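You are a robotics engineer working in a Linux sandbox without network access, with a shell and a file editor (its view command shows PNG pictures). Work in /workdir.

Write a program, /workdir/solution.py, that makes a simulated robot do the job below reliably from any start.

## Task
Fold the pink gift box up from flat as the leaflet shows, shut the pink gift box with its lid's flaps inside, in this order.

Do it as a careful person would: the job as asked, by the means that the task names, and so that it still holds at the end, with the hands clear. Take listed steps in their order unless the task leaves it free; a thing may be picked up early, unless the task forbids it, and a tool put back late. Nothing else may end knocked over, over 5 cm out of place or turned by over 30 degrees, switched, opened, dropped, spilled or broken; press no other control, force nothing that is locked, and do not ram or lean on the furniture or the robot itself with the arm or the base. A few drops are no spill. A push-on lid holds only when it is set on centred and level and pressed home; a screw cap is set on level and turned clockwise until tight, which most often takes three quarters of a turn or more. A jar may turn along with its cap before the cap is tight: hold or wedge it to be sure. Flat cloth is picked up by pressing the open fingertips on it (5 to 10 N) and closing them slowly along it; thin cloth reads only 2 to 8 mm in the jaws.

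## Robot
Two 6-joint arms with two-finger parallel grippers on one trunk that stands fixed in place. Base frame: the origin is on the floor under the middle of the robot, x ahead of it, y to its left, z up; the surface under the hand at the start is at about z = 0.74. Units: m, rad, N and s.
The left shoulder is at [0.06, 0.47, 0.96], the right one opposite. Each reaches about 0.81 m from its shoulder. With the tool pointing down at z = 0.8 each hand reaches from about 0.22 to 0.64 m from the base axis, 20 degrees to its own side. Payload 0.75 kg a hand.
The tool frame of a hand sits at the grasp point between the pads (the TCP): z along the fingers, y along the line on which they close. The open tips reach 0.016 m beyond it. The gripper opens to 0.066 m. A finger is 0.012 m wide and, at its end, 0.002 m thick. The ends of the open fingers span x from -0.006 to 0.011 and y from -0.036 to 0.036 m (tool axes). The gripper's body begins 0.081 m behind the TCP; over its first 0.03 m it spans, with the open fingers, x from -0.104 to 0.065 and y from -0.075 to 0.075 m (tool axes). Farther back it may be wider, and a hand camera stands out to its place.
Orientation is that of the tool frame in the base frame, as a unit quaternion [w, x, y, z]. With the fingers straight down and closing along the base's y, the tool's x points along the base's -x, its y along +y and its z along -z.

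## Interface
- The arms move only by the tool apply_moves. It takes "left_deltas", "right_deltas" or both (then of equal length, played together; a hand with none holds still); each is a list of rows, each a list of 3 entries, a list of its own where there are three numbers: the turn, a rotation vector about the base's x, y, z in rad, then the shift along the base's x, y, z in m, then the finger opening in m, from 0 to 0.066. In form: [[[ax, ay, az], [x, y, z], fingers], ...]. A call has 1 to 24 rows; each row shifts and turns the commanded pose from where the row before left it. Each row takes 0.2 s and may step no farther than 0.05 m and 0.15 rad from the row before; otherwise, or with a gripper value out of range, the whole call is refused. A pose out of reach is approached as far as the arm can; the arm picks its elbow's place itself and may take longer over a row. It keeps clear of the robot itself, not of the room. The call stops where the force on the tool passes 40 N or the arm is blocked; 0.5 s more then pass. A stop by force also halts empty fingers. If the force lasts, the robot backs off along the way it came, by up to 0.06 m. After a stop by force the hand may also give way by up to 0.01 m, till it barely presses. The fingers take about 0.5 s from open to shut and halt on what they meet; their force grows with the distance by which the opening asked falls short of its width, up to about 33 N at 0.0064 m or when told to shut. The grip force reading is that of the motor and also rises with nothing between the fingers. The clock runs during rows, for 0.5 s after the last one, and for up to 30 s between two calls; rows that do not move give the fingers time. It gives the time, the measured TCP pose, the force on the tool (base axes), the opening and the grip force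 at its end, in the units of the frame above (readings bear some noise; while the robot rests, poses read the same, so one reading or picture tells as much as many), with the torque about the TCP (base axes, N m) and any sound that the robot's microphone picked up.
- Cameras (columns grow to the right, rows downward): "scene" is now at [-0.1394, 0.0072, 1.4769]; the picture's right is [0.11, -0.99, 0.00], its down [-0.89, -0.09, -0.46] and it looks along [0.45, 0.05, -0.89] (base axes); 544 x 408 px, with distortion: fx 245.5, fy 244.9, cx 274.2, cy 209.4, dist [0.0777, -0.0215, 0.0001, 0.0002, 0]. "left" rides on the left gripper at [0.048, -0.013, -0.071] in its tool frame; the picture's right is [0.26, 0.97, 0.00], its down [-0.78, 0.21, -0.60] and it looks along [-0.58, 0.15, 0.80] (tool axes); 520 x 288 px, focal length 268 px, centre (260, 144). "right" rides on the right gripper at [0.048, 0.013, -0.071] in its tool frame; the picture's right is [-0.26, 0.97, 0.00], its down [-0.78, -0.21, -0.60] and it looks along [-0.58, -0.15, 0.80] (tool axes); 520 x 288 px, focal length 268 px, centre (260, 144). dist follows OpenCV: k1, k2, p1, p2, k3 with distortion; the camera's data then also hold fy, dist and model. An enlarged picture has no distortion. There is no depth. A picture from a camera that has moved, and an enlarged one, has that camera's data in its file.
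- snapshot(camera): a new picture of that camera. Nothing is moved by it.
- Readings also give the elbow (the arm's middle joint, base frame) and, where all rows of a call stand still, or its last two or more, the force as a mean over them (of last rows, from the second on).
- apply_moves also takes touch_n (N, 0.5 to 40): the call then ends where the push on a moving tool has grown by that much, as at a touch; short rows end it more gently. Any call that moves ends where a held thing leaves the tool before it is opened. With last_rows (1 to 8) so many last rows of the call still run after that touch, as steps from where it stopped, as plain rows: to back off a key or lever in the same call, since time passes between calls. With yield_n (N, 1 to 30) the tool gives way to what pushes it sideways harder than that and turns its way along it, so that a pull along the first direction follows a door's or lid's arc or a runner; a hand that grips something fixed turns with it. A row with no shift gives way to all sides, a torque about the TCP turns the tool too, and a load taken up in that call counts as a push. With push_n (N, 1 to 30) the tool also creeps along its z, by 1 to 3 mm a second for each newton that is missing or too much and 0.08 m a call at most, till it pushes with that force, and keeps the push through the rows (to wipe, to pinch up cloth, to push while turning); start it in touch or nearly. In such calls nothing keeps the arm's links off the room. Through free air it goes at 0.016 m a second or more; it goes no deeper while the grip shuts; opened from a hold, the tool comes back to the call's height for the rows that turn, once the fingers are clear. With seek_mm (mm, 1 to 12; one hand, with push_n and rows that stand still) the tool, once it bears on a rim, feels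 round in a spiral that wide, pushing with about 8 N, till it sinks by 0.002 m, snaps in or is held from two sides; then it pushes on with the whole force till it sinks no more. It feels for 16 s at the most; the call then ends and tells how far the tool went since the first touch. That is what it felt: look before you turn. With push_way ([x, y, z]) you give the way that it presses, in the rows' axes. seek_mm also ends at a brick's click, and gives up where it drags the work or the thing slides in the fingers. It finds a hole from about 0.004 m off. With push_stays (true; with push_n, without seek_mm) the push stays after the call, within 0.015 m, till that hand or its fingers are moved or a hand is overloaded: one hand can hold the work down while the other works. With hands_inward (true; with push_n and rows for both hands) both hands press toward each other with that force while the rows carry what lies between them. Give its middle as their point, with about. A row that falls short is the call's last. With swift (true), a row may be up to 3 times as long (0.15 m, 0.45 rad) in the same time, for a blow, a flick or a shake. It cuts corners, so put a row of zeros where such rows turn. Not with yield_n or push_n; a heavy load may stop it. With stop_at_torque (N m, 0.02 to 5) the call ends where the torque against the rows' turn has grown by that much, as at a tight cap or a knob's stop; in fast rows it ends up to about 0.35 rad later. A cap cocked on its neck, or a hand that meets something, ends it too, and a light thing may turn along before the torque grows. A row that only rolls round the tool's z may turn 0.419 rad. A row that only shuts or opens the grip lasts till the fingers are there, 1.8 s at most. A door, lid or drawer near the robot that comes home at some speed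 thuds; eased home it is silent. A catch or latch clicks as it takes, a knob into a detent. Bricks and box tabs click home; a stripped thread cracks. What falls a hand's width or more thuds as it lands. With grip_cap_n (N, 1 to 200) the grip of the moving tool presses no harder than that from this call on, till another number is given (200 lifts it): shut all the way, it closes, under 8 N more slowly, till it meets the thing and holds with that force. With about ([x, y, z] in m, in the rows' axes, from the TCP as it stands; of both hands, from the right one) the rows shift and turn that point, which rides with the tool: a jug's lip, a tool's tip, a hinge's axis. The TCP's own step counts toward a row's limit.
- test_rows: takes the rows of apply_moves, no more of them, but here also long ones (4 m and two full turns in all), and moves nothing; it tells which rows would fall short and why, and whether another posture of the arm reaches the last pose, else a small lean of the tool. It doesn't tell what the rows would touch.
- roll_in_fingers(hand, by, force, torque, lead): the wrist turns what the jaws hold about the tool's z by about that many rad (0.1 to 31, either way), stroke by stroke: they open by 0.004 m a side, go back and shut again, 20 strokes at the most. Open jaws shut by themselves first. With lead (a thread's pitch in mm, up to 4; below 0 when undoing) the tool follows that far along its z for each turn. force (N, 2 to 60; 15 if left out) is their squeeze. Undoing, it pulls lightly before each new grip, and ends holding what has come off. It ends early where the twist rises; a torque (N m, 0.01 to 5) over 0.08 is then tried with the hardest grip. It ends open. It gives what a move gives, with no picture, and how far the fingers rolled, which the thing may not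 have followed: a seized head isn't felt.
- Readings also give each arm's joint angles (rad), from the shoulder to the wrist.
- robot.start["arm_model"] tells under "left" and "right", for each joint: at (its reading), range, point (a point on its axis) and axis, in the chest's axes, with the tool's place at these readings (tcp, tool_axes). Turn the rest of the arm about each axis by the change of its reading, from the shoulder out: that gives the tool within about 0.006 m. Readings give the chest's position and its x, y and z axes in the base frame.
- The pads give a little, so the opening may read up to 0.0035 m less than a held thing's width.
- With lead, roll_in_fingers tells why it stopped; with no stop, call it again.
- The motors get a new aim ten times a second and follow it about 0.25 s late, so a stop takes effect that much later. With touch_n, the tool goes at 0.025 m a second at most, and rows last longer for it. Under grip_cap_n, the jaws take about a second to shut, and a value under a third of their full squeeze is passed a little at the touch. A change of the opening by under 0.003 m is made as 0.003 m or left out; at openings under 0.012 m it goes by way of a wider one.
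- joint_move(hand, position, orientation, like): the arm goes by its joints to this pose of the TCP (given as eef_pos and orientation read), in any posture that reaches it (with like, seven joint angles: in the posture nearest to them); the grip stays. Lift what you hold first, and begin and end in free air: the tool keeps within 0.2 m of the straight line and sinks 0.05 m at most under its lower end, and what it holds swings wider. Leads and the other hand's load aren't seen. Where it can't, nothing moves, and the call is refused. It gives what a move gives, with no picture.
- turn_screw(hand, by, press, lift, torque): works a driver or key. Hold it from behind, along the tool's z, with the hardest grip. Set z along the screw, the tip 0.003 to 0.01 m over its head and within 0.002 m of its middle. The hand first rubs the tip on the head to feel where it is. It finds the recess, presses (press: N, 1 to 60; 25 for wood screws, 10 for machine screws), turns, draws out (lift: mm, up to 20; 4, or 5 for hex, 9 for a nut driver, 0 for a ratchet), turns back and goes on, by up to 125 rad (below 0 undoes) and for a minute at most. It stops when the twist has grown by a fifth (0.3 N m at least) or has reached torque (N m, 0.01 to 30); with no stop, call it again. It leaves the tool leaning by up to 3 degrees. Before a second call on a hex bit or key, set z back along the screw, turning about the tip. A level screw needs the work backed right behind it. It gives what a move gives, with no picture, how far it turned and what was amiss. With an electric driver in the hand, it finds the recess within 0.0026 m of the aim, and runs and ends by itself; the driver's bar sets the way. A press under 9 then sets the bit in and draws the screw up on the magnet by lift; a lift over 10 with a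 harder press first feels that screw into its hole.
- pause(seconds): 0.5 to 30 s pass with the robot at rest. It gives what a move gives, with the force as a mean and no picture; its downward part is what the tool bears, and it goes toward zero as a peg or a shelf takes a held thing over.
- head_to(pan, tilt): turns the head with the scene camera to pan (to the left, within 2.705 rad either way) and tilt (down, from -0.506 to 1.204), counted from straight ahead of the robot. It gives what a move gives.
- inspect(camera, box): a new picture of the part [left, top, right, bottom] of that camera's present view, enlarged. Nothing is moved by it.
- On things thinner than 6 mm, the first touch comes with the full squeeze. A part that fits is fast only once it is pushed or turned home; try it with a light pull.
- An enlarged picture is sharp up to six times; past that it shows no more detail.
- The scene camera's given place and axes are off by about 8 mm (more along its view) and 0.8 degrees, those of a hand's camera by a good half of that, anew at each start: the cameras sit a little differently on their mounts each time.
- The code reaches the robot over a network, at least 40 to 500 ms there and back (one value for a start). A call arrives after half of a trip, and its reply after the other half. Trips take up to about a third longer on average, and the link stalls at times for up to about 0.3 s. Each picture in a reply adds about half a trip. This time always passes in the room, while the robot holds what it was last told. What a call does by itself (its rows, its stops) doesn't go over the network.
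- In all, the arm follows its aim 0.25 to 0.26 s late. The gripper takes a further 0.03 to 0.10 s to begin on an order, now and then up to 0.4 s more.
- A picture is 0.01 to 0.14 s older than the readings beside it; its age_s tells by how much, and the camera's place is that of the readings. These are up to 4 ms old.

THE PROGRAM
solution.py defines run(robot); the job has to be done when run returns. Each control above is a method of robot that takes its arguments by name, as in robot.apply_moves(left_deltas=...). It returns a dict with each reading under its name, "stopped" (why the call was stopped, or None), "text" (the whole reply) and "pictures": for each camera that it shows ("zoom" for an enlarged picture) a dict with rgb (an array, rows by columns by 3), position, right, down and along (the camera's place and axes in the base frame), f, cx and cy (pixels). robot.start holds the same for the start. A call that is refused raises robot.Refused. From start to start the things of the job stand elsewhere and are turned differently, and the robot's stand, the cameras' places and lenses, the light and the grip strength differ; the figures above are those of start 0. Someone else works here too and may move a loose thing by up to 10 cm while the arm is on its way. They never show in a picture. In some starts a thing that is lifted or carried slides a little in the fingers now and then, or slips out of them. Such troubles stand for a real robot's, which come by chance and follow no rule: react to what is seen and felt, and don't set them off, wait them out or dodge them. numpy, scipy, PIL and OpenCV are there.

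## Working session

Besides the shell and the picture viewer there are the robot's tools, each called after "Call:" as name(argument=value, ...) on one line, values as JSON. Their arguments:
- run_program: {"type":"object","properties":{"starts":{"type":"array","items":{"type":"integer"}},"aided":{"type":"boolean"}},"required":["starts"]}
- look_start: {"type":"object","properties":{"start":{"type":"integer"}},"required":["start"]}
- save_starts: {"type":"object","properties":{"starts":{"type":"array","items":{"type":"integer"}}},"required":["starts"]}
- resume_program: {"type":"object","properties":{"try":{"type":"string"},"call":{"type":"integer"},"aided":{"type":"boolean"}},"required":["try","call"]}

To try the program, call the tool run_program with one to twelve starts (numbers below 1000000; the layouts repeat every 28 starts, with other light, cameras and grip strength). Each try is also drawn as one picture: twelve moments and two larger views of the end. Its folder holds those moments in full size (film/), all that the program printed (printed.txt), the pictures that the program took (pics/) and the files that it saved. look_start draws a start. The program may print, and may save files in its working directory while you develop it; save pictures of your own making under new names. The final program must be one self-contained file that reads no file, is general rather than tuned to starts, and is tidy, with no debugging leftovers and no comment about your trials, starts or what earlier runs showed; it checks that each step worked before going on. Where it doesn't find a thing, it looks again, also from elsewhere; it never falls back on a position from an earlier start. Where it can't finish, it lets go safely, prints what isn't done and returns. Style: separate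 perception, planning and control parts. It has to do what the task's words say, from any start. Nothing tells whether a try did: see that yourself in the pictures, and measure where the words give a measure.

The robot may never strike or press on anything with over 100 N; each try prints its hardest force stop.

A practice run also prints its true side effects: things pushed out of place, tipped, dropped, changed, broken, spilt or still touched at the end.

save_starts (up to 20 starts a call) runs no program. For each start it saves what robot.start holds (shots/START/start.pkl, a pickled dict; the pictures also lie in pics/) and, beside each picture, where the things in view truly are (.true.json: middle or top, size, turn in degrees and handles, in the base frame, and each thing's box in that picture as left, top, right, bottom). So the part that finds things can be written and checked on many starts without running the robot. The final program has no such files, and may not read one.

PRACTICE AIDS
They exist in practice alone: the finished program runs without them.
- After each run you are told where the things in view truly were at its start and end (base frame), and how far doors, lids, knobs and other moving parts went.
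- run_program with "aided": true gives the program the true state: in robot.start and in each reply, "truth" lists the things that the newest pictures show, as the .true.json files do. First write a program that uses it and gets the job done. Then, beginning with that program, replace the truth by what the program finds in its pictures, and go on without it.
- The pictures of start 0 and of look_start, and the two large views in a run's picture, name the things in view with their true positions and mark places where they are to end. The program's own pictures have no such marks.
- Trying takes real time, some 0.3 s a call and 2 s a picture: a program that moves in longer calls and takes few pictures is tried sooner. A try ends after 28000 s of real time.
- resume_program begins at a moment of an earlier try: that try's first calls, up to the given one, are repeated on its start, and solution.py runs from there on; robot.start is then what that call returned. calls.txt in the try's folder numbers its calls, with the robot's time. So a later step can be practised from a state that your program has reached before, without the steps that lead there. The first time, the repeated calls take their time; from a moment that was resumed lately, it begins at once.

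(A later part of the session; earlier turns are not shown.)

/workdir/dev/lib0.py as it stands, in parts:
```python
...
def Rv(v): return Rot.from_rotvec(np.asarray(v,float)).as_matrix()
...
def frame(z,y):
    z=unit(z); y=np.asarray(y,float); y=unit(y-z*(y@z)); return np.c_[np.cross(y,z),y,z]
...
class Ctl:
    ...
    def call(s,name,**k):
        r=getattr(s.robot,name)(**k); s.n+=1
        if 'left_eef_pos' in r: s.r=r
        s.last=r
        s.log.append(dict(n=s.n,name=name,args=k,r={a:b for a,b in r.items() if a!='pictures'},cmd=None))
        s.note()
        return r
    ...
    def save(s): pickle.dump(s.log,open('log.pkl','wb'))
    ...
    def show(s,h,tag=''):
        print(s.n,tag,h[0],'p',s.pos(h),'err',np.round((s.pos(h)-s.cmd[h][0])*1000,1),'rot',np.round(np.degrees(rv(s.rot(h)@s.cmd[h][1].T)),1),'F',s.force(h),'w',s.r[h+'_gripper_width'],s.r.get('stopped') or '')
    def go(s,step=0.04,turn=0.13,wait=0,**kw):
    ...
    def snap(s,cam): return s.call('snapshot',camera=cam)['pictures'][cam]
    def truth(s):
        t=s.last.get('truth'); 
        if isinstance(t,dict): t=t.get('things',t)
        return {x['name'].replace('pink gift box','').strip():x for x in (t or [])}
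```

View /tmp/m.png

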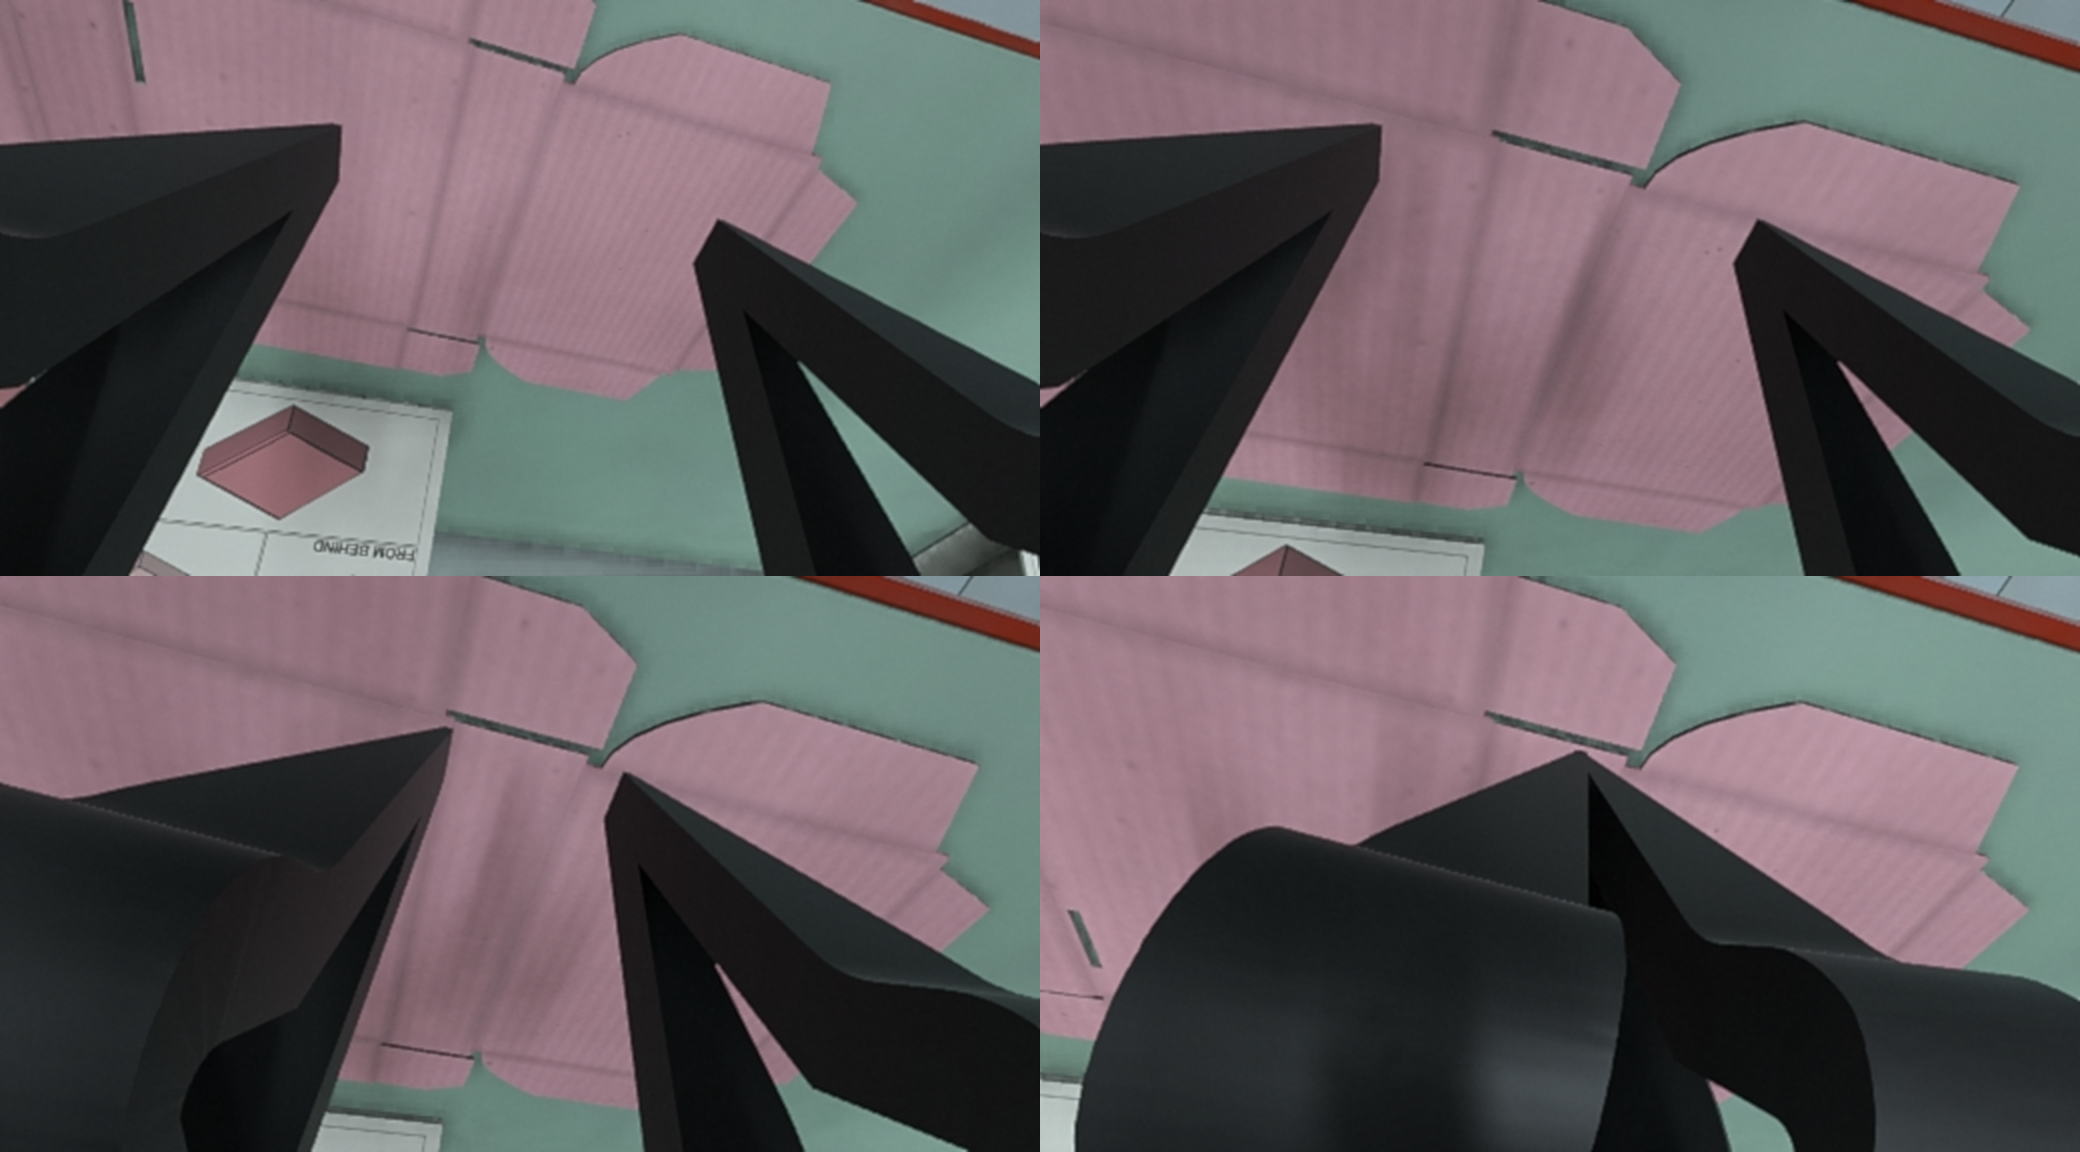

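```bash
cd /workdir; cat > dev/rect.py <<'EOF'
import json,numpy as np,cv2
from PIL import Image
im=np.array(Image.open('runs/003_start0/pics/010_zoom.png').convert('RGB'))
# crease crossings (3x picture) against their places on the blank
src=np.array([[852,450],[1221,437],[1253,838],[828,851],[378,477],[291,856]],float)/3-0.33
dst=np.array([[91.5,76.6],[91.5,-76.6],[-91.5,-76.6],[-91.5,76.6],[87,262.7],[-87,262.7]])
H,_=cv2.findHomography(dst,src)
print(cv2.perspectiveTransform(src[None],np.linalg.inv(H))[0].round(1))
s=4
A=np.array([[0,-1/s,150],[-1/s,0,310],[0,0,1]])
out=cv2.warpPerspective(im,H@A,(500*s,300*s),flags=cv2.INTER_CUBIC|cv2.WARP_INVERSE_MAP)
out=np.clip(out*1.6,0,255).astype(np.uint8)
for y in range(-180,310,20):
    u=int((310-y)*s); cv2.line(out,(u,0),(u,1200),(255,255,0),1); cv2.putText(out,str(y),(u+2,14),0,0.5,(255,255,255),1)
for x in range(-140,150,20):
    v=int((150-x)*s); cv2.line(out,(0,v),(2000,v),(255,255,0),1); cv2.putText(out,str(x),(2,v-2),0,0.5,(255,255,255),1)
Image.fromarray(out).save('/tmp/m.png')
EOF
python3 dev/rect.py
```

```text
[[ 91.9  75. ]
 [ 93.5 -75.7]
 [-92.9 -76. ]
 [-91.6  75.6]
 [ 84.7 262.9]
 [-85.5 263.5]]
```

View /tmp/m.png

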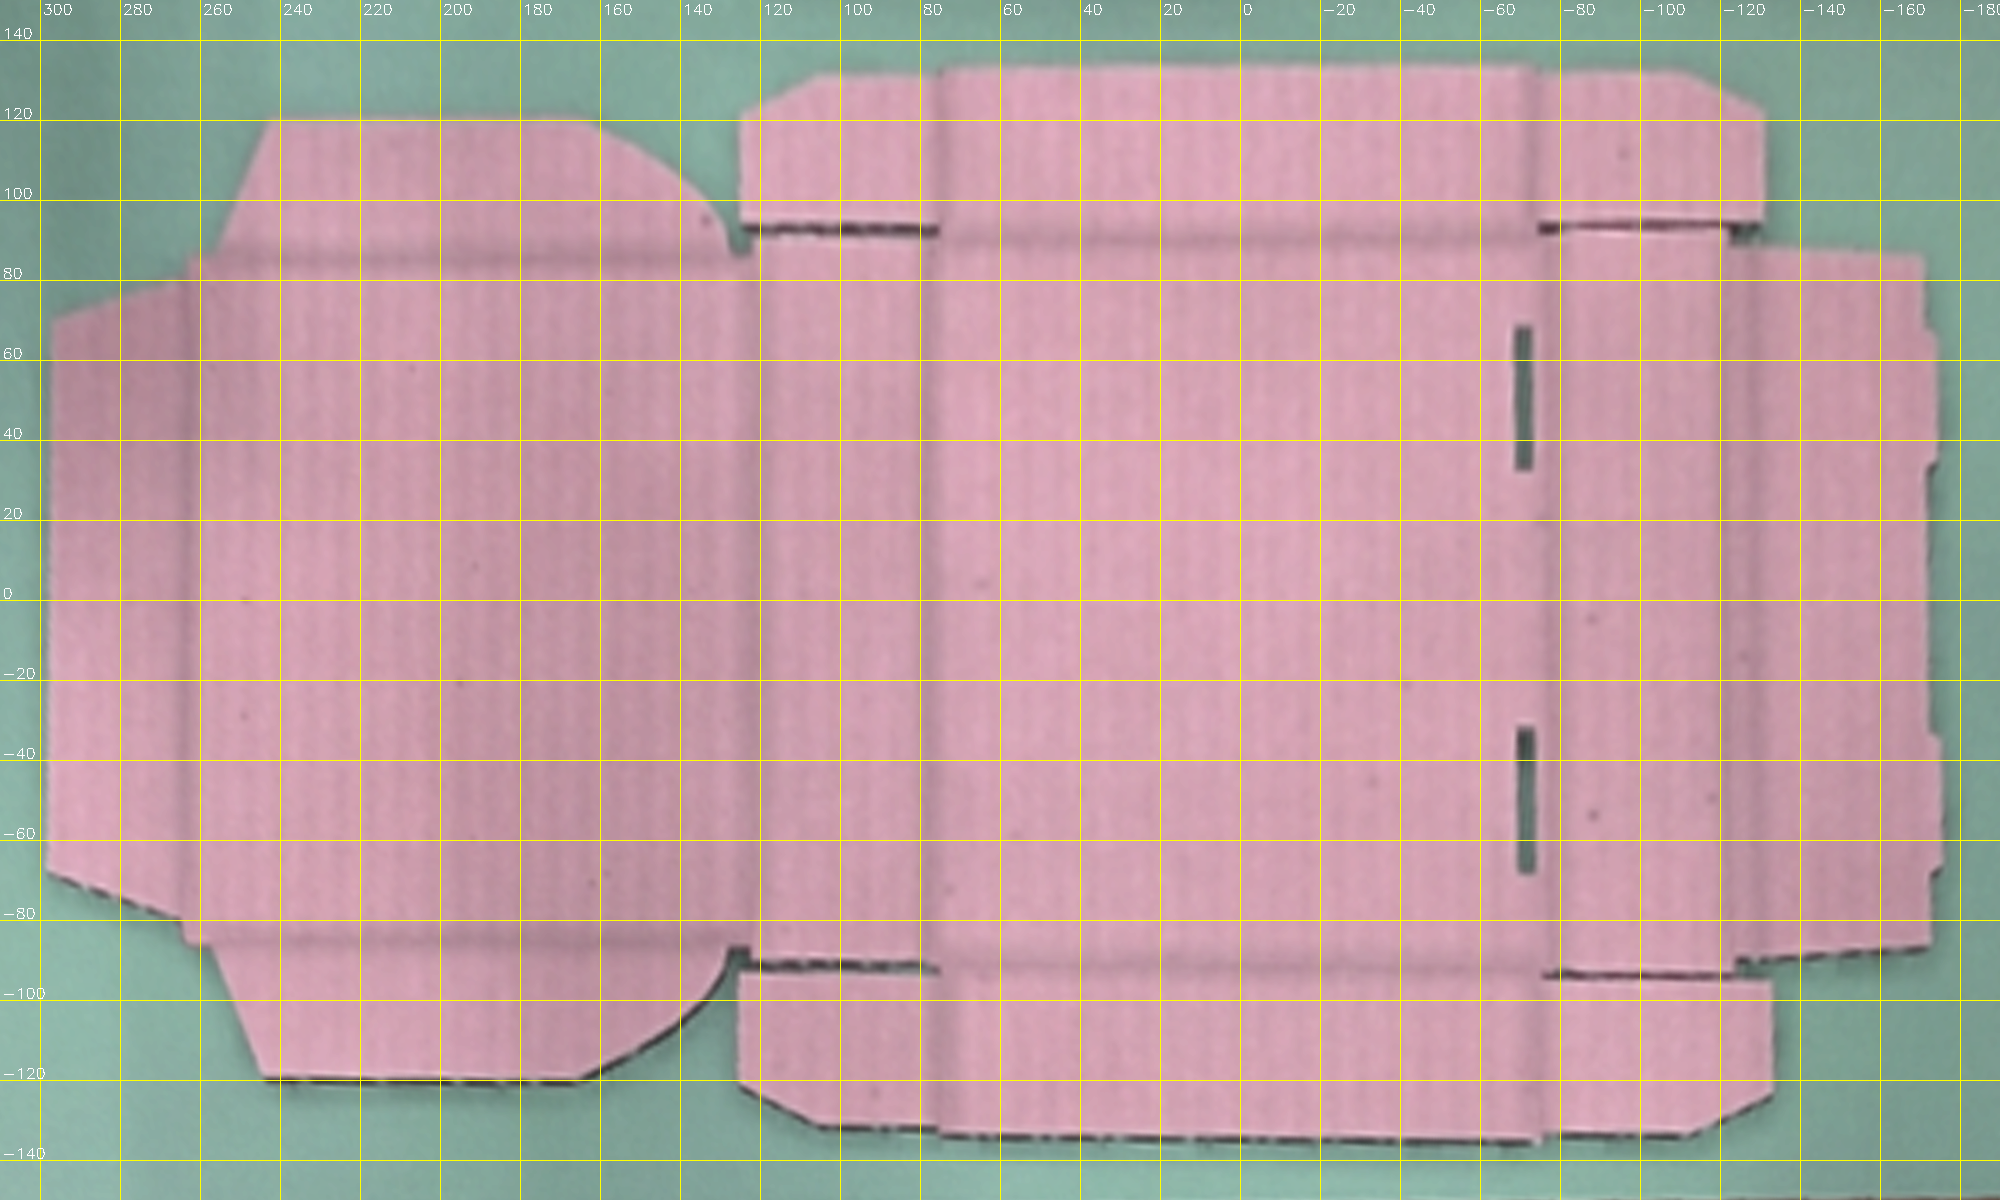

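```bash
cd /workdir; cat > dev/t1.py <<'EOF'
import pickle,numpy as np,cv2
from PIL import Image
def ray(p,u,v):
    K=np.array([[p['f'],0,p['cx']],[0,p['fy'],p['cy']],[0,0,1]])
    x,y=cv2.undistortPoints(np.array([[[u,v]]],float),K,p['dist'])[0,0]
    return p['along']+x*p['right']+y*p['down']
def hit(p,u,v,z):
    d=ray(p,u,v); return p['position']+d*(z-p['position'][2])/d[2]
p=pickle.load(open('shots/0/start.pkl','rb'))['pictures']['scene']
for z in (0.74,0.80,0.833):
    print(z,[hit(p,u,v,z).round(3) for u,v in [(160,206),(430,231),(2,366),(280,373),(112,240)]])
# top views of the table plane
W=[]
for i in range(20):
    p=pickle.load(open(f'shots/{i}/start.pkl','rb'))['pictures']['scene']
    xs=np.linspace(0.85,0.2,260); ys=np.linspace(0.65,-0.65,520)
    P=np.stack([*np.meshgrid(xs,ys,indexing='ij'),np.full((260,520),0.74)],-1)-p['position']
    c=np.stack([P@p['right'],P@p['down'],P@p['along']],-1)
    x=c[...,0]/c[...,2]; y=c[...,1]/c[...,2]; r2=x*x+y*y; k=1+p['dist'][0]*r2+p['dist'][1]*r2*r2
    im=cv2.remap(p['rgb'],(p['cx']+p['f']*x*k).astype('f4'),(p['cy']+p['fy']*y*k).astype('f4'),cv2.INTER_LINEAR)
    for xx in (0.3,0.65): cv2.line(im,(0,int((0.85-xx)*400)),(520,int((0.85-xx)*400)),(255,255,0),1)
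    cv2.line(im,(260,0),(260,260),(255,255,0),1)
    cv2.putText(im,str(i),(3,250),0,0.7,(255,255,255),2)
    W.append(im)
Image.fromarray(np.vstack([np.hstack(W[i:i+4]) for i in range(0,20,4)])).save('/tmp/m.png')
EOF
python3 dev/t1.py
```

```text
0.74 [array([0.208, 0.429, 0.74 ]), array([ 0.212, -0.448,  0.74 ]), array([-0.258,  0.657,  0.74 ]), array([-0.213, -0.015,  0.74 ]), array([0.077, 0.534, 0.74 ])]
0.8 [array([0.18 , 0.394, 0.8  ]), array([ 0.183, -0.411,  0.8  ]), array([-0.248,  0.604,  0.8  ]), array([-0.207, -0.013,  0.8  ]), array([0.059, 0.491, 0.8  ])]
0.833 [array([0.164, 0.375, 0.833]), array([ 0.167, -0.39 ,  0.833]), array([-0.243,  0.575,  0.833]), array([-0.204, -0.012,  0.833]), array([0.05 , 0.467, 0.833])]
```

View /tmp/m.png

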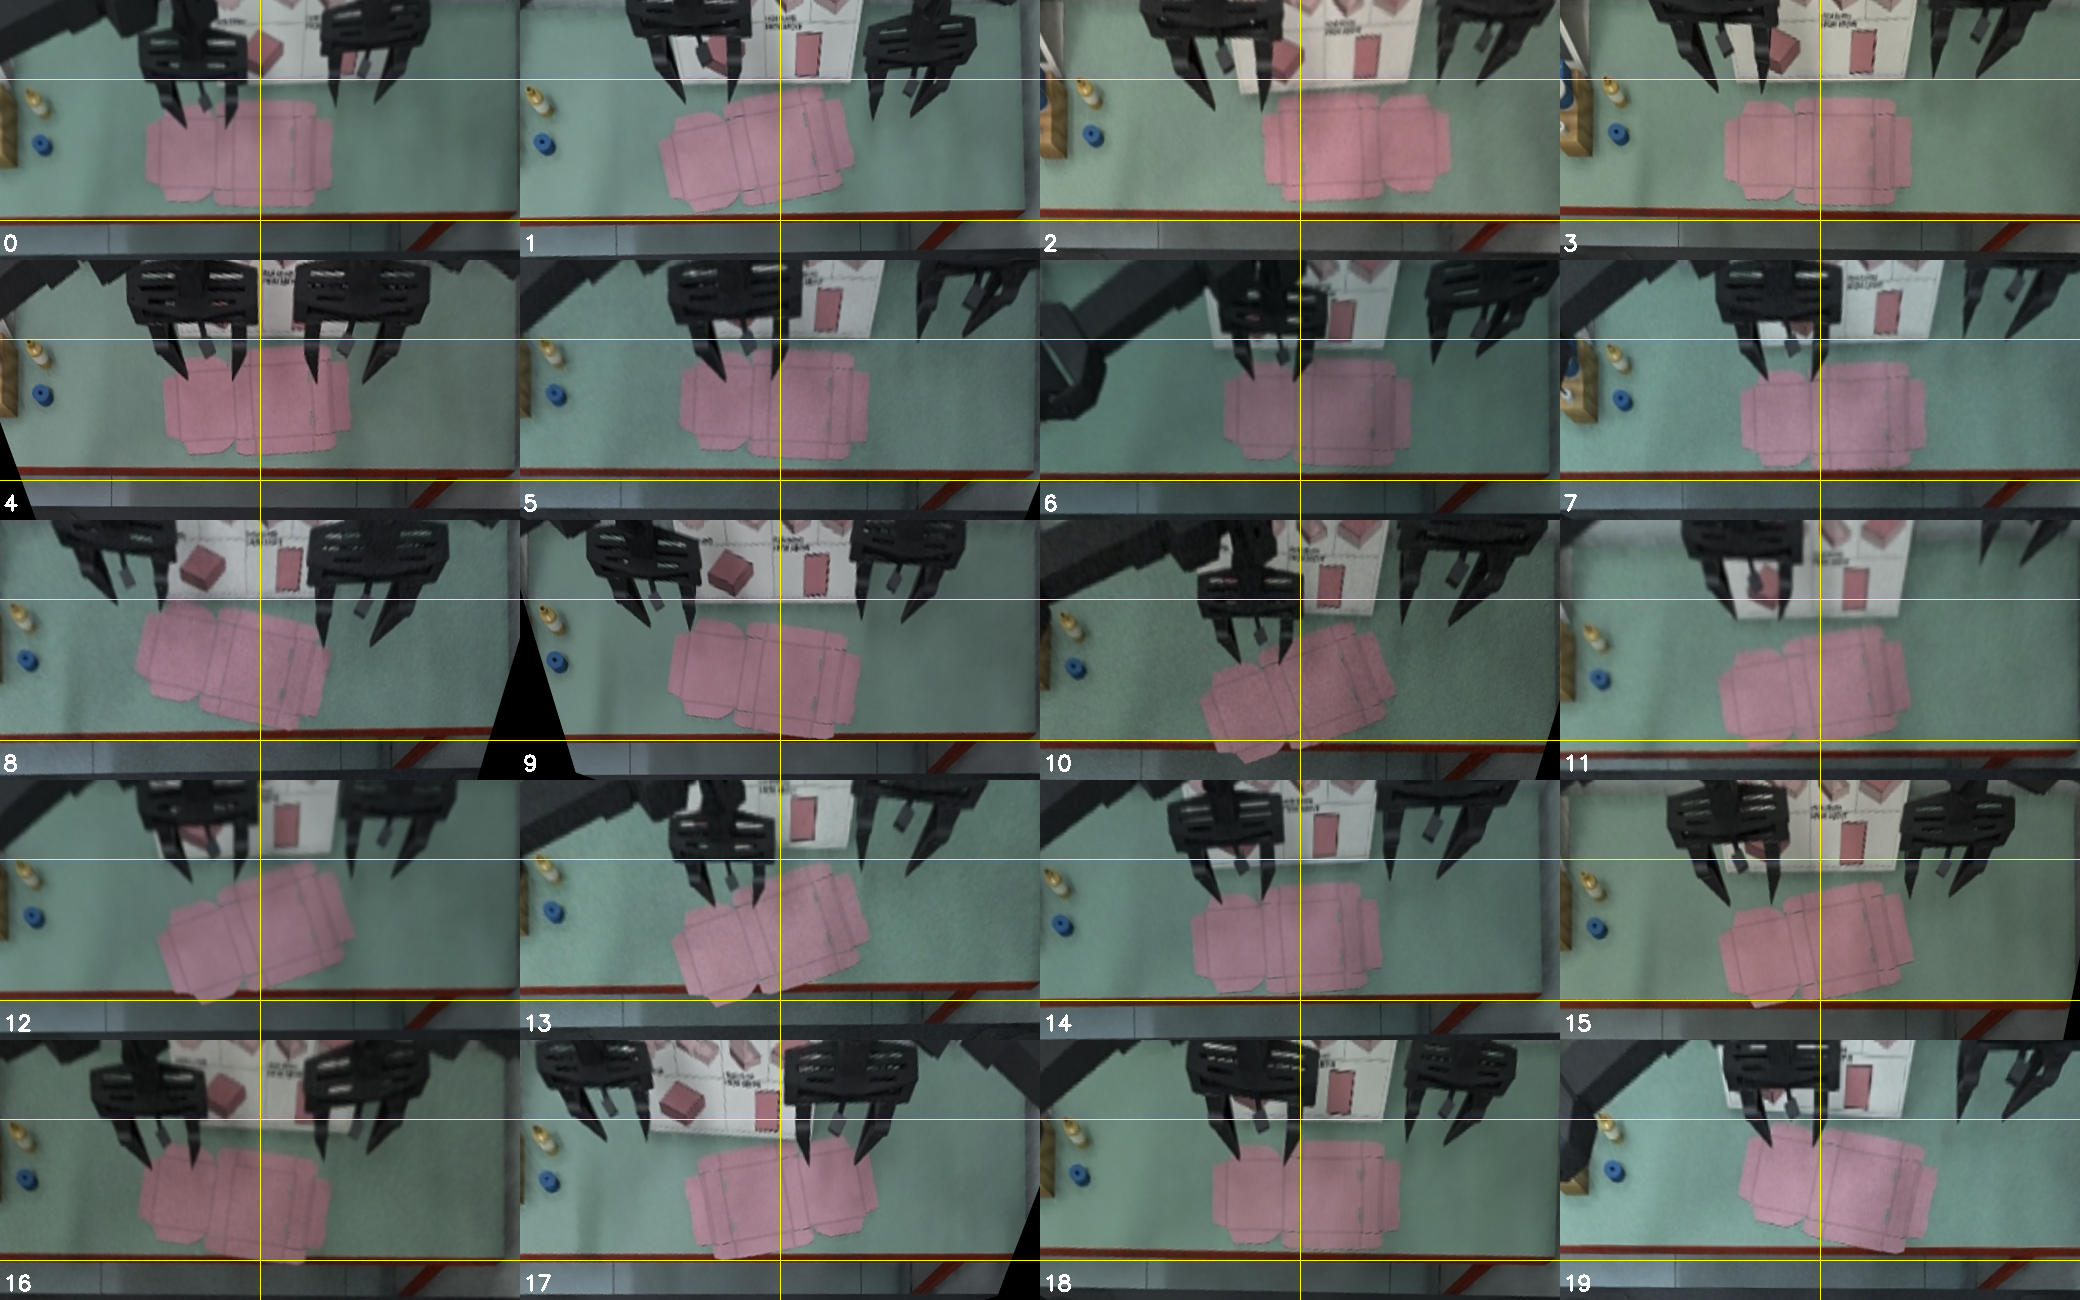

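```bash
cd /workdir; cat >> dev/lib0.py <<'EOF'
    def zoom(s,P,half=0.15,tag=''):
        p=s.scene
        d=np.array(P)-p['position']; z=d@p['along']
        u,v=p['cx']+p['f']*(d@p['right'])/z, p['cy']+p['f']*(d@p['down'])/z; k=p['f']*half/z
        r=s.call('inspect',camera='scene',box=[int(u-k),int(v-k*.75),int(u+k),int(v+k*.75)])
        s.keep(r['pictures']['zoom'],'z'+tag); s.angles(tag)
    def keep(s,p,tag):
        s.log[-1]['pic']=p; cv2.imwrite(f'v{s.n:03d}_{tag}.png',p['rgb'][...,::-1])
    def hand(s,h,tag=''):
        p=s.snap(h); s.keep(p,h[0]+tag); s.angles(tag)
    def angles(s,tag=''):
        t=s.truth(); ab=lambda n:''.join(w[0] for w in n.split()).upper() if ' ' in n else n
        print(s.n,tag,'box',t[''] ['centre'] if '' in t else None,t['']['yaw'] if '' in t else '',' '.join(f"{ab(n)}={x['now']:.0f}" for n,x in sorted(t.items()) if 'now' in x and abs(x['now'])>0.6))
def tipto(tip,R,w,side):
    return (np.asarray(tip,float)-0.016*R[:,2]-side*w/2*R[:,1],R,w)
def start(robot,state=None):
    c=Ctl(robot,state)
    if state is None:
        c.call('head_to',pan=0,tilt=0.9); c.scene=c.snap('scene'); c.t0=c.truth()
    else: c.scene=c.snap('scene'); c.t0=c.truth()
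    return c
EOF
cat > dev/build.py <<'EOF'
import sys,pickle
lib,exp=sys.argv[1:3]
st=None
if len(sys.argv)>3:
    import glob
    d=glob.glob(f'/workdir/runs/{int(sys.argv[3]):03d}_*')[0]; n=int(sys.argv[4])
    e=[x for x in pickle.load(open(d+'/log.pkl','rb')) if x['n']==n][0]
    st=dict(n=n,cmd=e['cmd']); print(d)
open('/workdir/solution.py','w').write(open(lib).read()+f'\nSTATE={st!r}\n'+open(exp).read())
EOF
cat > dev/sheet.py <<'EOF'
import sys,glob
from PIL import Image,ImageDraw
d=sorted(glob.glob('/workdir/runs/*'))[-1] if sys.argv[1]=='-' else glob.glob(f'/workdir/runs/{int(sys.argv[1]):03d}_*')[0]
fs=sorted(glob.glob(d+'/v[0-9]*.png'))
cols=int(sys.argv[2]) if len(sys.argv)>2 else 3
if len(sys.argv)>3:
    sel=sys.argv[3:]
    if '-' in sel[0]:
        a,b=map(int,sel[0].split('-')); fs=[f for f in fs if a<=int(f.split('/')[-1][1:].split('_')[0])<=b]
    else: fs=[f for f in fs if int(f.split('/')[-1][1:].split('_')[0]) in map(int,sel)]
w=min(1500//cols,760); h=int(w*.75)
W=Image.new('RGB',(w*cols,h*((len(fs)+cols-1)//cols)))
for k,f in enumerate(fs):
    im=Image.open(f).convert('RGB'); im=im.resize((w,int(im.height*w/im.width)),Image.LANCZOS).point(lambda v:int(255*(v/255)**0.7))
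    ImageDraw.Draw(im).text((3,3),f.split('/')[-1][:-4],fill=(255,255,0))
    W.paste(im,((k%cols)*w,(k//cols)*h))
W.save('/tmp/m.png'); print(d,len(fs))
EOF
cat > dev/e2.py <<'EOF'
def run(robot):
    c=start(robot,STATE)
    try:
        B=np.array([0.471,0.002,0.74]); Rb=Rv([0,0,np.radians(-1.2)])
        P=lambda x,y,z:B+Rb@np.array([x,y,z])/1000
        RL=frame([0.3,-0.3,-1],[1,1,0]); RL=frame([0.0,-0.5,-1],[1,0,0])
        t=np.radians(35); RR=frame([np.sin(t),0,-np.cos(t)],[-1,0,0])
        c.go(left=tipto(P(0,60,60),RL,0.066,0),right=tipto(P(-150,-50,60),RR,0.066,1)); c.show('left'); c.show('right')
        c.go(left=tipto(P(0,60,10),RL,0.066,0),right=tipto(P(-147,-50,10),RR,0.066,1)); c.show('left'); c.show('right')
        c.go(left=tipto(P(0,60,-10),RL,0.066,0),step=0.005); c.show('left')
        for z in (3,0,-3,-6,-9):
            c.go(right=tipto(P(-147,-50,z),RR,0.066,1)); c.show('right')
        c.zoom(P(-50,0,30)); c.hand('right')
        for x in (-143,-139,-135,-131,-127,-123):
            c.go(right=tipto(P(x,-50,-7),RR,0.066,1)); c.show('right')
        c.zoom(P(-50,0,30)); c.hand('right')
        for z in (-3,1,5,9,13):
            c.go(right=tipto(P(-123,-50,z),RR,0.066,1)); c.show('right')
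        c.zoom(P(-50,0,30)); c.hand('right')
    finally: c.save()
EOF
python3 dev/build.py dev/lib0.py dev/e2.py
```

```text
(no output)
```

Call:
run_program(starts=[0], aided=true)

```text
start 0: the program ran to its end; ended at 26 s after 27 calls; force stops 0; side effects: gift box is still touched; gift box left side is still touched; picture: runs/005_start0/film.png
truly, at the start (base frame, m): pink gift box middle [0.471, 0.002, 0.741], turned -1.0 degrees; pink gift box left front ear middle [0.356, -0.096, 0.741], turned to -0.0 degrees (shut 90.0, open 0.0); pink gift box inner wall middle [0.468, -0.146, 0.741], turned to 0.0 degrees (shut 90.0, open 0.0); pink gift box wall top middle [0.468, -0.122, 0.741], turned to -0.0 degrees (shut 90.0, open 0.0); pink gift box left back ear middle [0.36, 0.102, 0.741], turned to 0.0 degrees (shut 90.0, open 0.0); pink gift box front wall middle [0.469, -0.097, 0.741], turned to -0.0 degrees (shut 90.0, open 0.0); pink gift box left lid wing middle [0.372, 0.198, 0.741], turned to 0.0 degrees (shut 90.0, open 0.0); pink gift box left side middle [0.358, 0.004, 0.741], turned to 0.0 degrees (shut 90.0, open 0.0); pink gift box back wall middle [0.473, 0.1, 0.741], turned to -0.0 degrees (shut 90.0, open 0.0); pink gift box lid middle [0.475, 0.193, 0.741], turned to 0.0 degrees (shut 90.0, open 0.0); pink gift box right front ear middle [0.582, -0.101, 0.741], turned to -0.0 degrees (shut 90.0, open 0.0); pink gift box lid flap middle [0.477, 0.281, 0.741], turned to 0.0 degrees (shut 90.0, open 0.0); pink gift box right side middle [0.584, -0.001, 0.741], turned to 0.0 degrees (shut 90.0, open 0.0); pink gift box right back ear middle [0.586, 0.097, 0.741], turned to 0.0 degrees (shut 90.0, open 0.0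); pink gift box right lid wing middle [0.579, 0.193, 0.741], turned to 0.0 degrees (shut 90.0, open 0.0); leaflet middle [0.743, -0.09, 0.873], turned -89.0 degrees
truly, at the end (base frame, m): pink gift box middle [0.479, -0.002, 0.741], turned 1.0 degrees; pink gift box back wall middle [0.478, 0.096, 0.741], turned to 0.2 degrees (shut 90.0, open 0.0); pink gift box left front ear middle [0.368, -0.105, 0.742], turned to -0.0 degrees (shut 90.0, open 0.0); pink gift box left side middle [0.366, -0.004, 0.742], turned to 0.2 degrees (shut 90.0, open 0.0); pink gift box left back ear middle [0.365, 0.093, 0.742], turned to 0.2 degrees (shut 90.0, open 0.0); pink gift box right back ear middle [0.591, 0.097, 0.742], turned to 0.1 degrees (shut 90.0, open 0.0); pink gift box lid middle [0.477, 0.189, 0.742], turned to -0.2 degrees (shut 90.0, open 0.0); pink gift box front wall middle [0.481, -0.101, 0.742], turned to 0.2 degrees (shut 90.0, open 0.0); pink gift box right side middle [0.593, -0.001, 0.742], turned to 0.1 degrees (shut 90.0, open 0.0); pink gift box wall top middle [0.481, -0.126, 0.742], turned to -0.0 degrees (shut 90.0, open 0.0); pink gift box inner wall middle [0.482, -0.15, 0.742], turned to -0.0 degrees (shut 90.0, open 0.0); pink gift box left lid wing middle [0.373, 0.19, 0.742], turned to -0.0 degrees (shut 90.0, open 0.0); pink gift box right lid wing middle [0.58, 0.193, 0.742], turned to -0.0 degrees (shut 90.0, open 0.0); pink gift box right front ear middle [0.594, -0.101, 0.742], turned to -0.0 degrees (shut 90.0, open 0.0); pink gift box lid flap middle [0.475, 0.277, 0.742], turned to 0.0 degrees (shut 90.0, open 0.0); leaflet middle [0.743, -0.09, 0.873], turned -89.0 degrees
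truly, parts that move: pink gift box left front ear turns from 90 (shut) to 0 (open) degrees: -0 at the start, -0 to -0 on the way, -0 at the end; pink gift box inner wall turns from 90 (shut) to 0 (open) degrees: 0 at the start, 0 to 0 on the way, -0 at the end; pink gift box wall top turns from 90 (shut) to 0 (open) degrees: -0 at the start, -0 to -0 on the way, -0 at the end; pink gift box left back ear turns from 90 (shut) to 0 (open) degrees: 0 at the start, 0 to 0.2 on the way, 0.2 at the end; pink gift box front wall turns from 90 (shut) to 0 (open) degrees: -0 at the start, -0 to 0.2 on the way, 0.2 at the end; pink gift box left lid wing turns from 90 (shut) to 0 (open) degrees: 0 at the start, 0 to 0 on the way, -0 at the end; pink gift box left side turns from 90 (shut) to 0 (open) degrees: 0 at the start, 0 to 0.2 on the way, 0.2 at the end; pink gift box back wall turns from 90 (shut) to 0 (open) degrees: -0 at the start, -0 to 0.3 on the way, 0.2 at the end
3  l p [0.4686 0.0708 0.8139] err [-3.7  1.7 -0.4] rot [ 0.1  1.9 -0.6] F [-10.6   7.1   0.8] w 0.0659 
3  r p [ 0.3392 -0.0453  0.8368] err [ 1.4 -0.5  4.8] rot [0.7 1.4 0.1] F [-0.1  1.1  4.2] w 0.0659 
4  l p [0.4699 0.069  0.7681] err [-2.4 -0.1  3.8] rot [-0.3  1.6 -0.7] F [ 1.6 -1.1  4.2] w 0.0659 
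4  r p [ 0.3401 -0.045   0.7893] err [-0.7 -0.1  7.3] rot [0.3 1.3 0.5] F [-0.2  1.7  2.7] w 0.0659 
5  l p [0.4729 0.0667 0.7643] err [ 0.6 -2.4 20. ] rot [-1.4  1.5 -0. ] F [-8.7  8.9 21.7] w 0.0659 
6  r p [ 0.3397 -0.046   0.7816] err [-1.1 -1.1  6.6] rot [0.3 1.2 0.5] F [0.4 1.8 3.1] w 0.0659 
7  r p [ 0.3395 -0.0462  0.7769] err [-1.3 -1.3  4.9] rot [0.2 1.1 0.5] F [-0.5  2.3  3.2] w 0.0659 
8  r p [ 0.3398 -0.0463  0.7747] err [-1.  -1.4  5.7] rot [0.3 1.2 0.5] F [1.1 2.6 3.2] w 0.0659 
9  r p [ 0.3396 -0.0466  0.7715] err [-1.2 -1.7  5.5] rot [0.3 1.2 0.5] F [-1.2  0.4  6.3] w 0.0659 
10  r p [ 0.3395 -0.0463  0.7714] err [-1.3 -1.4  8.4] rot [0.1 1.1 0.8] F [-3.9 -3.9 11.9] w 0.0658 
11  box [0.475, -0.002, 0.741] -1.0 
12  box [0.475, -0.002, 0.741] -1.0 
13  r p [ 0.3395 -0.0462  0.7714] err [-5.3 -1.2  6.4] rot [-0.1  1.   1.2] F [-5.8 -8.9 10.1] w 0.0657 
14  r p [ 0.3398 -0.0455  0.7712] err [-9.  -0.4  6.2] rot [-0.7  1.2  1.9] F [ -9.  -13.6  12.5] w 0.0658 
15  r p [ 0.3401 -0.045   0.7713] err [-12.7   0.2   6.3] rot [-1.3  1.3  2.6] F [-13.1 -17.1  16.2] w 0.0659 
16  r p [ 0.3402 -0.0446  0.7712] err [-16.6   0.6   6.2] rot [-1.6  1.4  3.2] F [-15.1 -17.4  18.5] w 0.0659 
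17  r p [ 0.341  -0.0434  0.7712] err [-19.8   1.9   6.2] rot [-2.1  1.4  3.9] F [-18.  -20.6  21.6] w 0.0659 
18  r p [ 0.3428 -0.0421  0.7714] err [-22.    3.3   6.4] rot [-1.7  1.5  3.6] F [-18.3 -18.1  21.4] w 0.0659 
19  box [0.476, -0.003, 0.741] -1.0 
20  box [0.476, -0.003, 0.741] -1.0 
21  r p [ 0.3435 -0.0416  0.7714] err [-21.3   3.8   2.4] rot [-1.6  1.5  3.6] F [-13.8 -13.1  14.5] w 0.0659 
22  r p [ 0.3438 -0.0417  0.7714] err [-21.    3.7  -1.6] rot [-1.5  1.7  3.3] F [-12.1 -10.1   9.2] w 0.0659 
23  r p [ 0.3553 -0.0476  0.772 ] err [-9.5 -2.2 -5. ] rot [-0.5  1.8  1.2] F [-3.8 -3.5 -0.5] w 0.0659 
24  r p [ 0.3555 -0.0489  0.7718] err [-9.3 -3.5 -9.2] rot [-0.9  2.   1.2] F [-3.2 -3.4 -3. ] w 0.0659 
25  r p [ 0.3557 -0.0504  0.7722] err [ -9.1  -5.  -12.8] rot [-1.3  2.2  1. ] F [-2.3 -1.5 -4.8] w 0.0659 
26  box [0.479, -0.002, 0.741] 1.0 
27  box [0.479, -0.002, 0.741] 1.0
```

```bash
cd /workdir; python3 dev/sheet.py - 2; head -8 $(ls -d runs/* | tail -1)/printed.txt
```

```text
/workdir/runs/005_start0 6
3  l p [0.4686 0.0708 0.8139] err [-3.7  1.7 -0.4] rot [ 0.1  1.9 -0.6] F [-10.6   7.1   0.8] w 0.0659 
3  r p [ 0.3392 -0.0453  0.8368] err [ 1.4 -0.5  4.8] rot [0.7 1.4 0.1] F [-0.1  1.1  4.2] w 0.0659 
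4  l p [0.4699 0.069  0.7681] err [-2.4 -0.1  3.8] rot [-0.3  1.6 -0.7] F [ 1.6 -1.1  4.2] w 0.0659 
4  r p [ 0.3401 -0.045   0.7893] err [-0.7 -0.1  7.3] rot [0.3 1.3 0.5] F [-0.2  1.7  2.7] w 0.0659 
5  l p [0.4729 0.0667 0.7643] err [ 0.6 -2.4 20. ] rot [-1.4  1.5 -0. ] F [-8.7  8.9 21.7] w 0.0659 
6  r p [ 0.3397 -0.046   0.7816] err [-1.1 -1.1  6.6] rot [0.3 1.2 0.5] F [0.4 1.8 3.1] w 0.0659 
7  r p [ 0.3395 -0.0462  0.7769] err [-1.3 -1.3  4.9] rot [0.2 1.1 0.5] F [-0.5  2.3  3.2] w 0.0659 
8  r p [ 0.3398 -0.0463  0.7747] err [-1.  -1.4  5.7] rot [0.3 1.2 0.5] F [1.1 2.6 3.2] w 0.0659 
```

View /tmp/m.png

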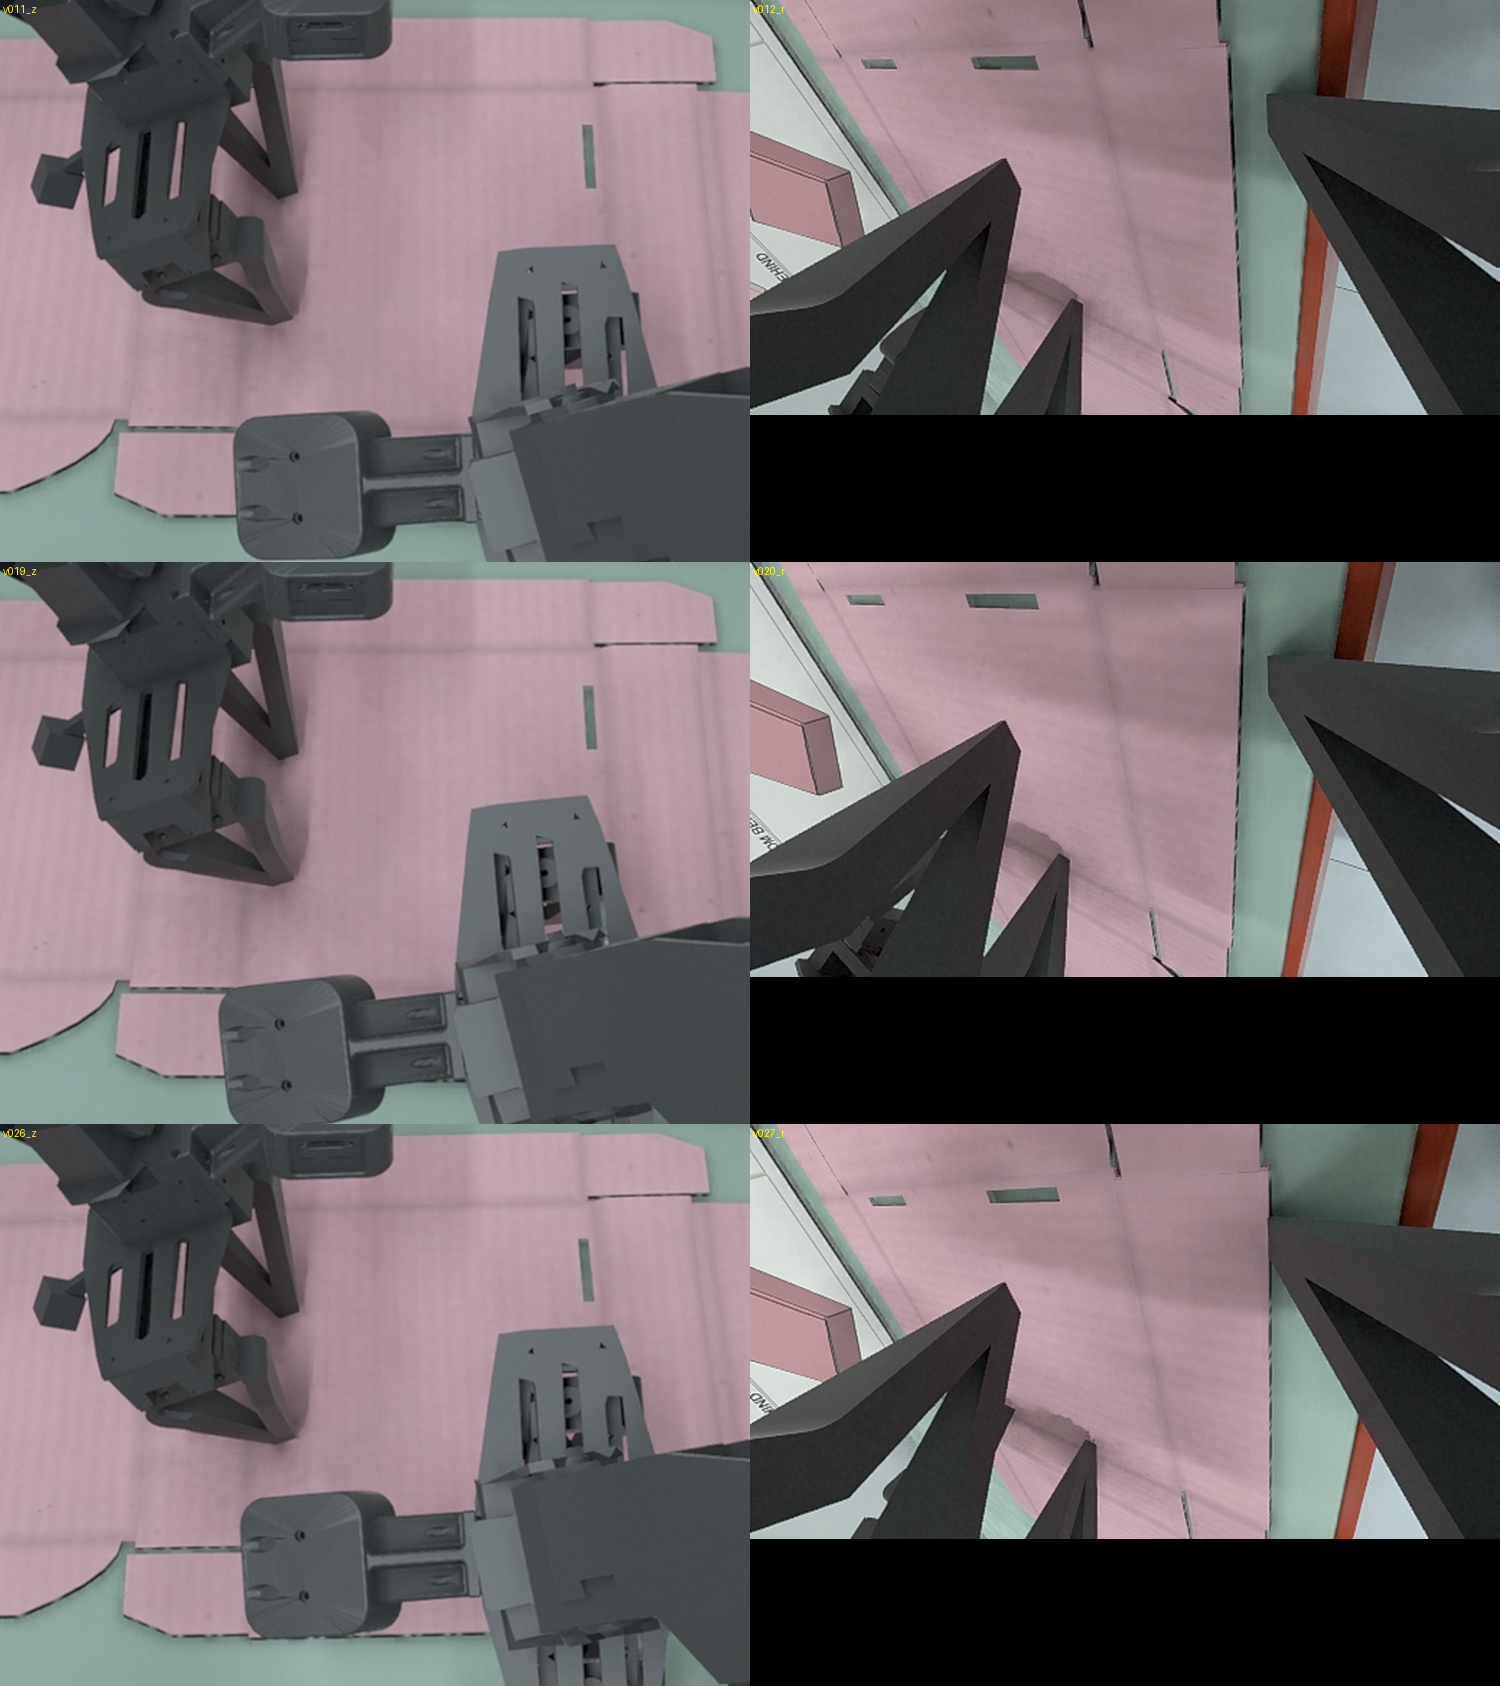

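```bash
cd /workdir; cat > dev/e3.py <<'EOF'
def run(robot):
    c=start(robot,STATE)
    try:
        B=np.array([0.471,0.002,0.74]); Rb=Rv([0,0,np.radians(-1.2)])
        P=lambda x,y,z:B+Rb@np.array([x,y,z])/1000
        t=np.radians(35); RR=frame([np.sin(t),0,-np.cos(t)],[-1,0,0])
        for x,z in ((-120,16),(-118,20),(-116,24),(-113,28),(-108,33),(-100,38),(-90,40),(-80,40)):
            c.go(right=tipto(P(x,-50,z),RR,0.066,1)); c.show('right'); c.hand('right')
        c.go(right=tipto(P(-140,-50,40),RR,0.066,1),step=0.01); c.show('right'); c.hand('right')
    finally: c.save()
EOF
python3 dev/build.py dev/lib0.py dev/e3.py 5 25
```

```text
/workdir/runs/005_start0
```

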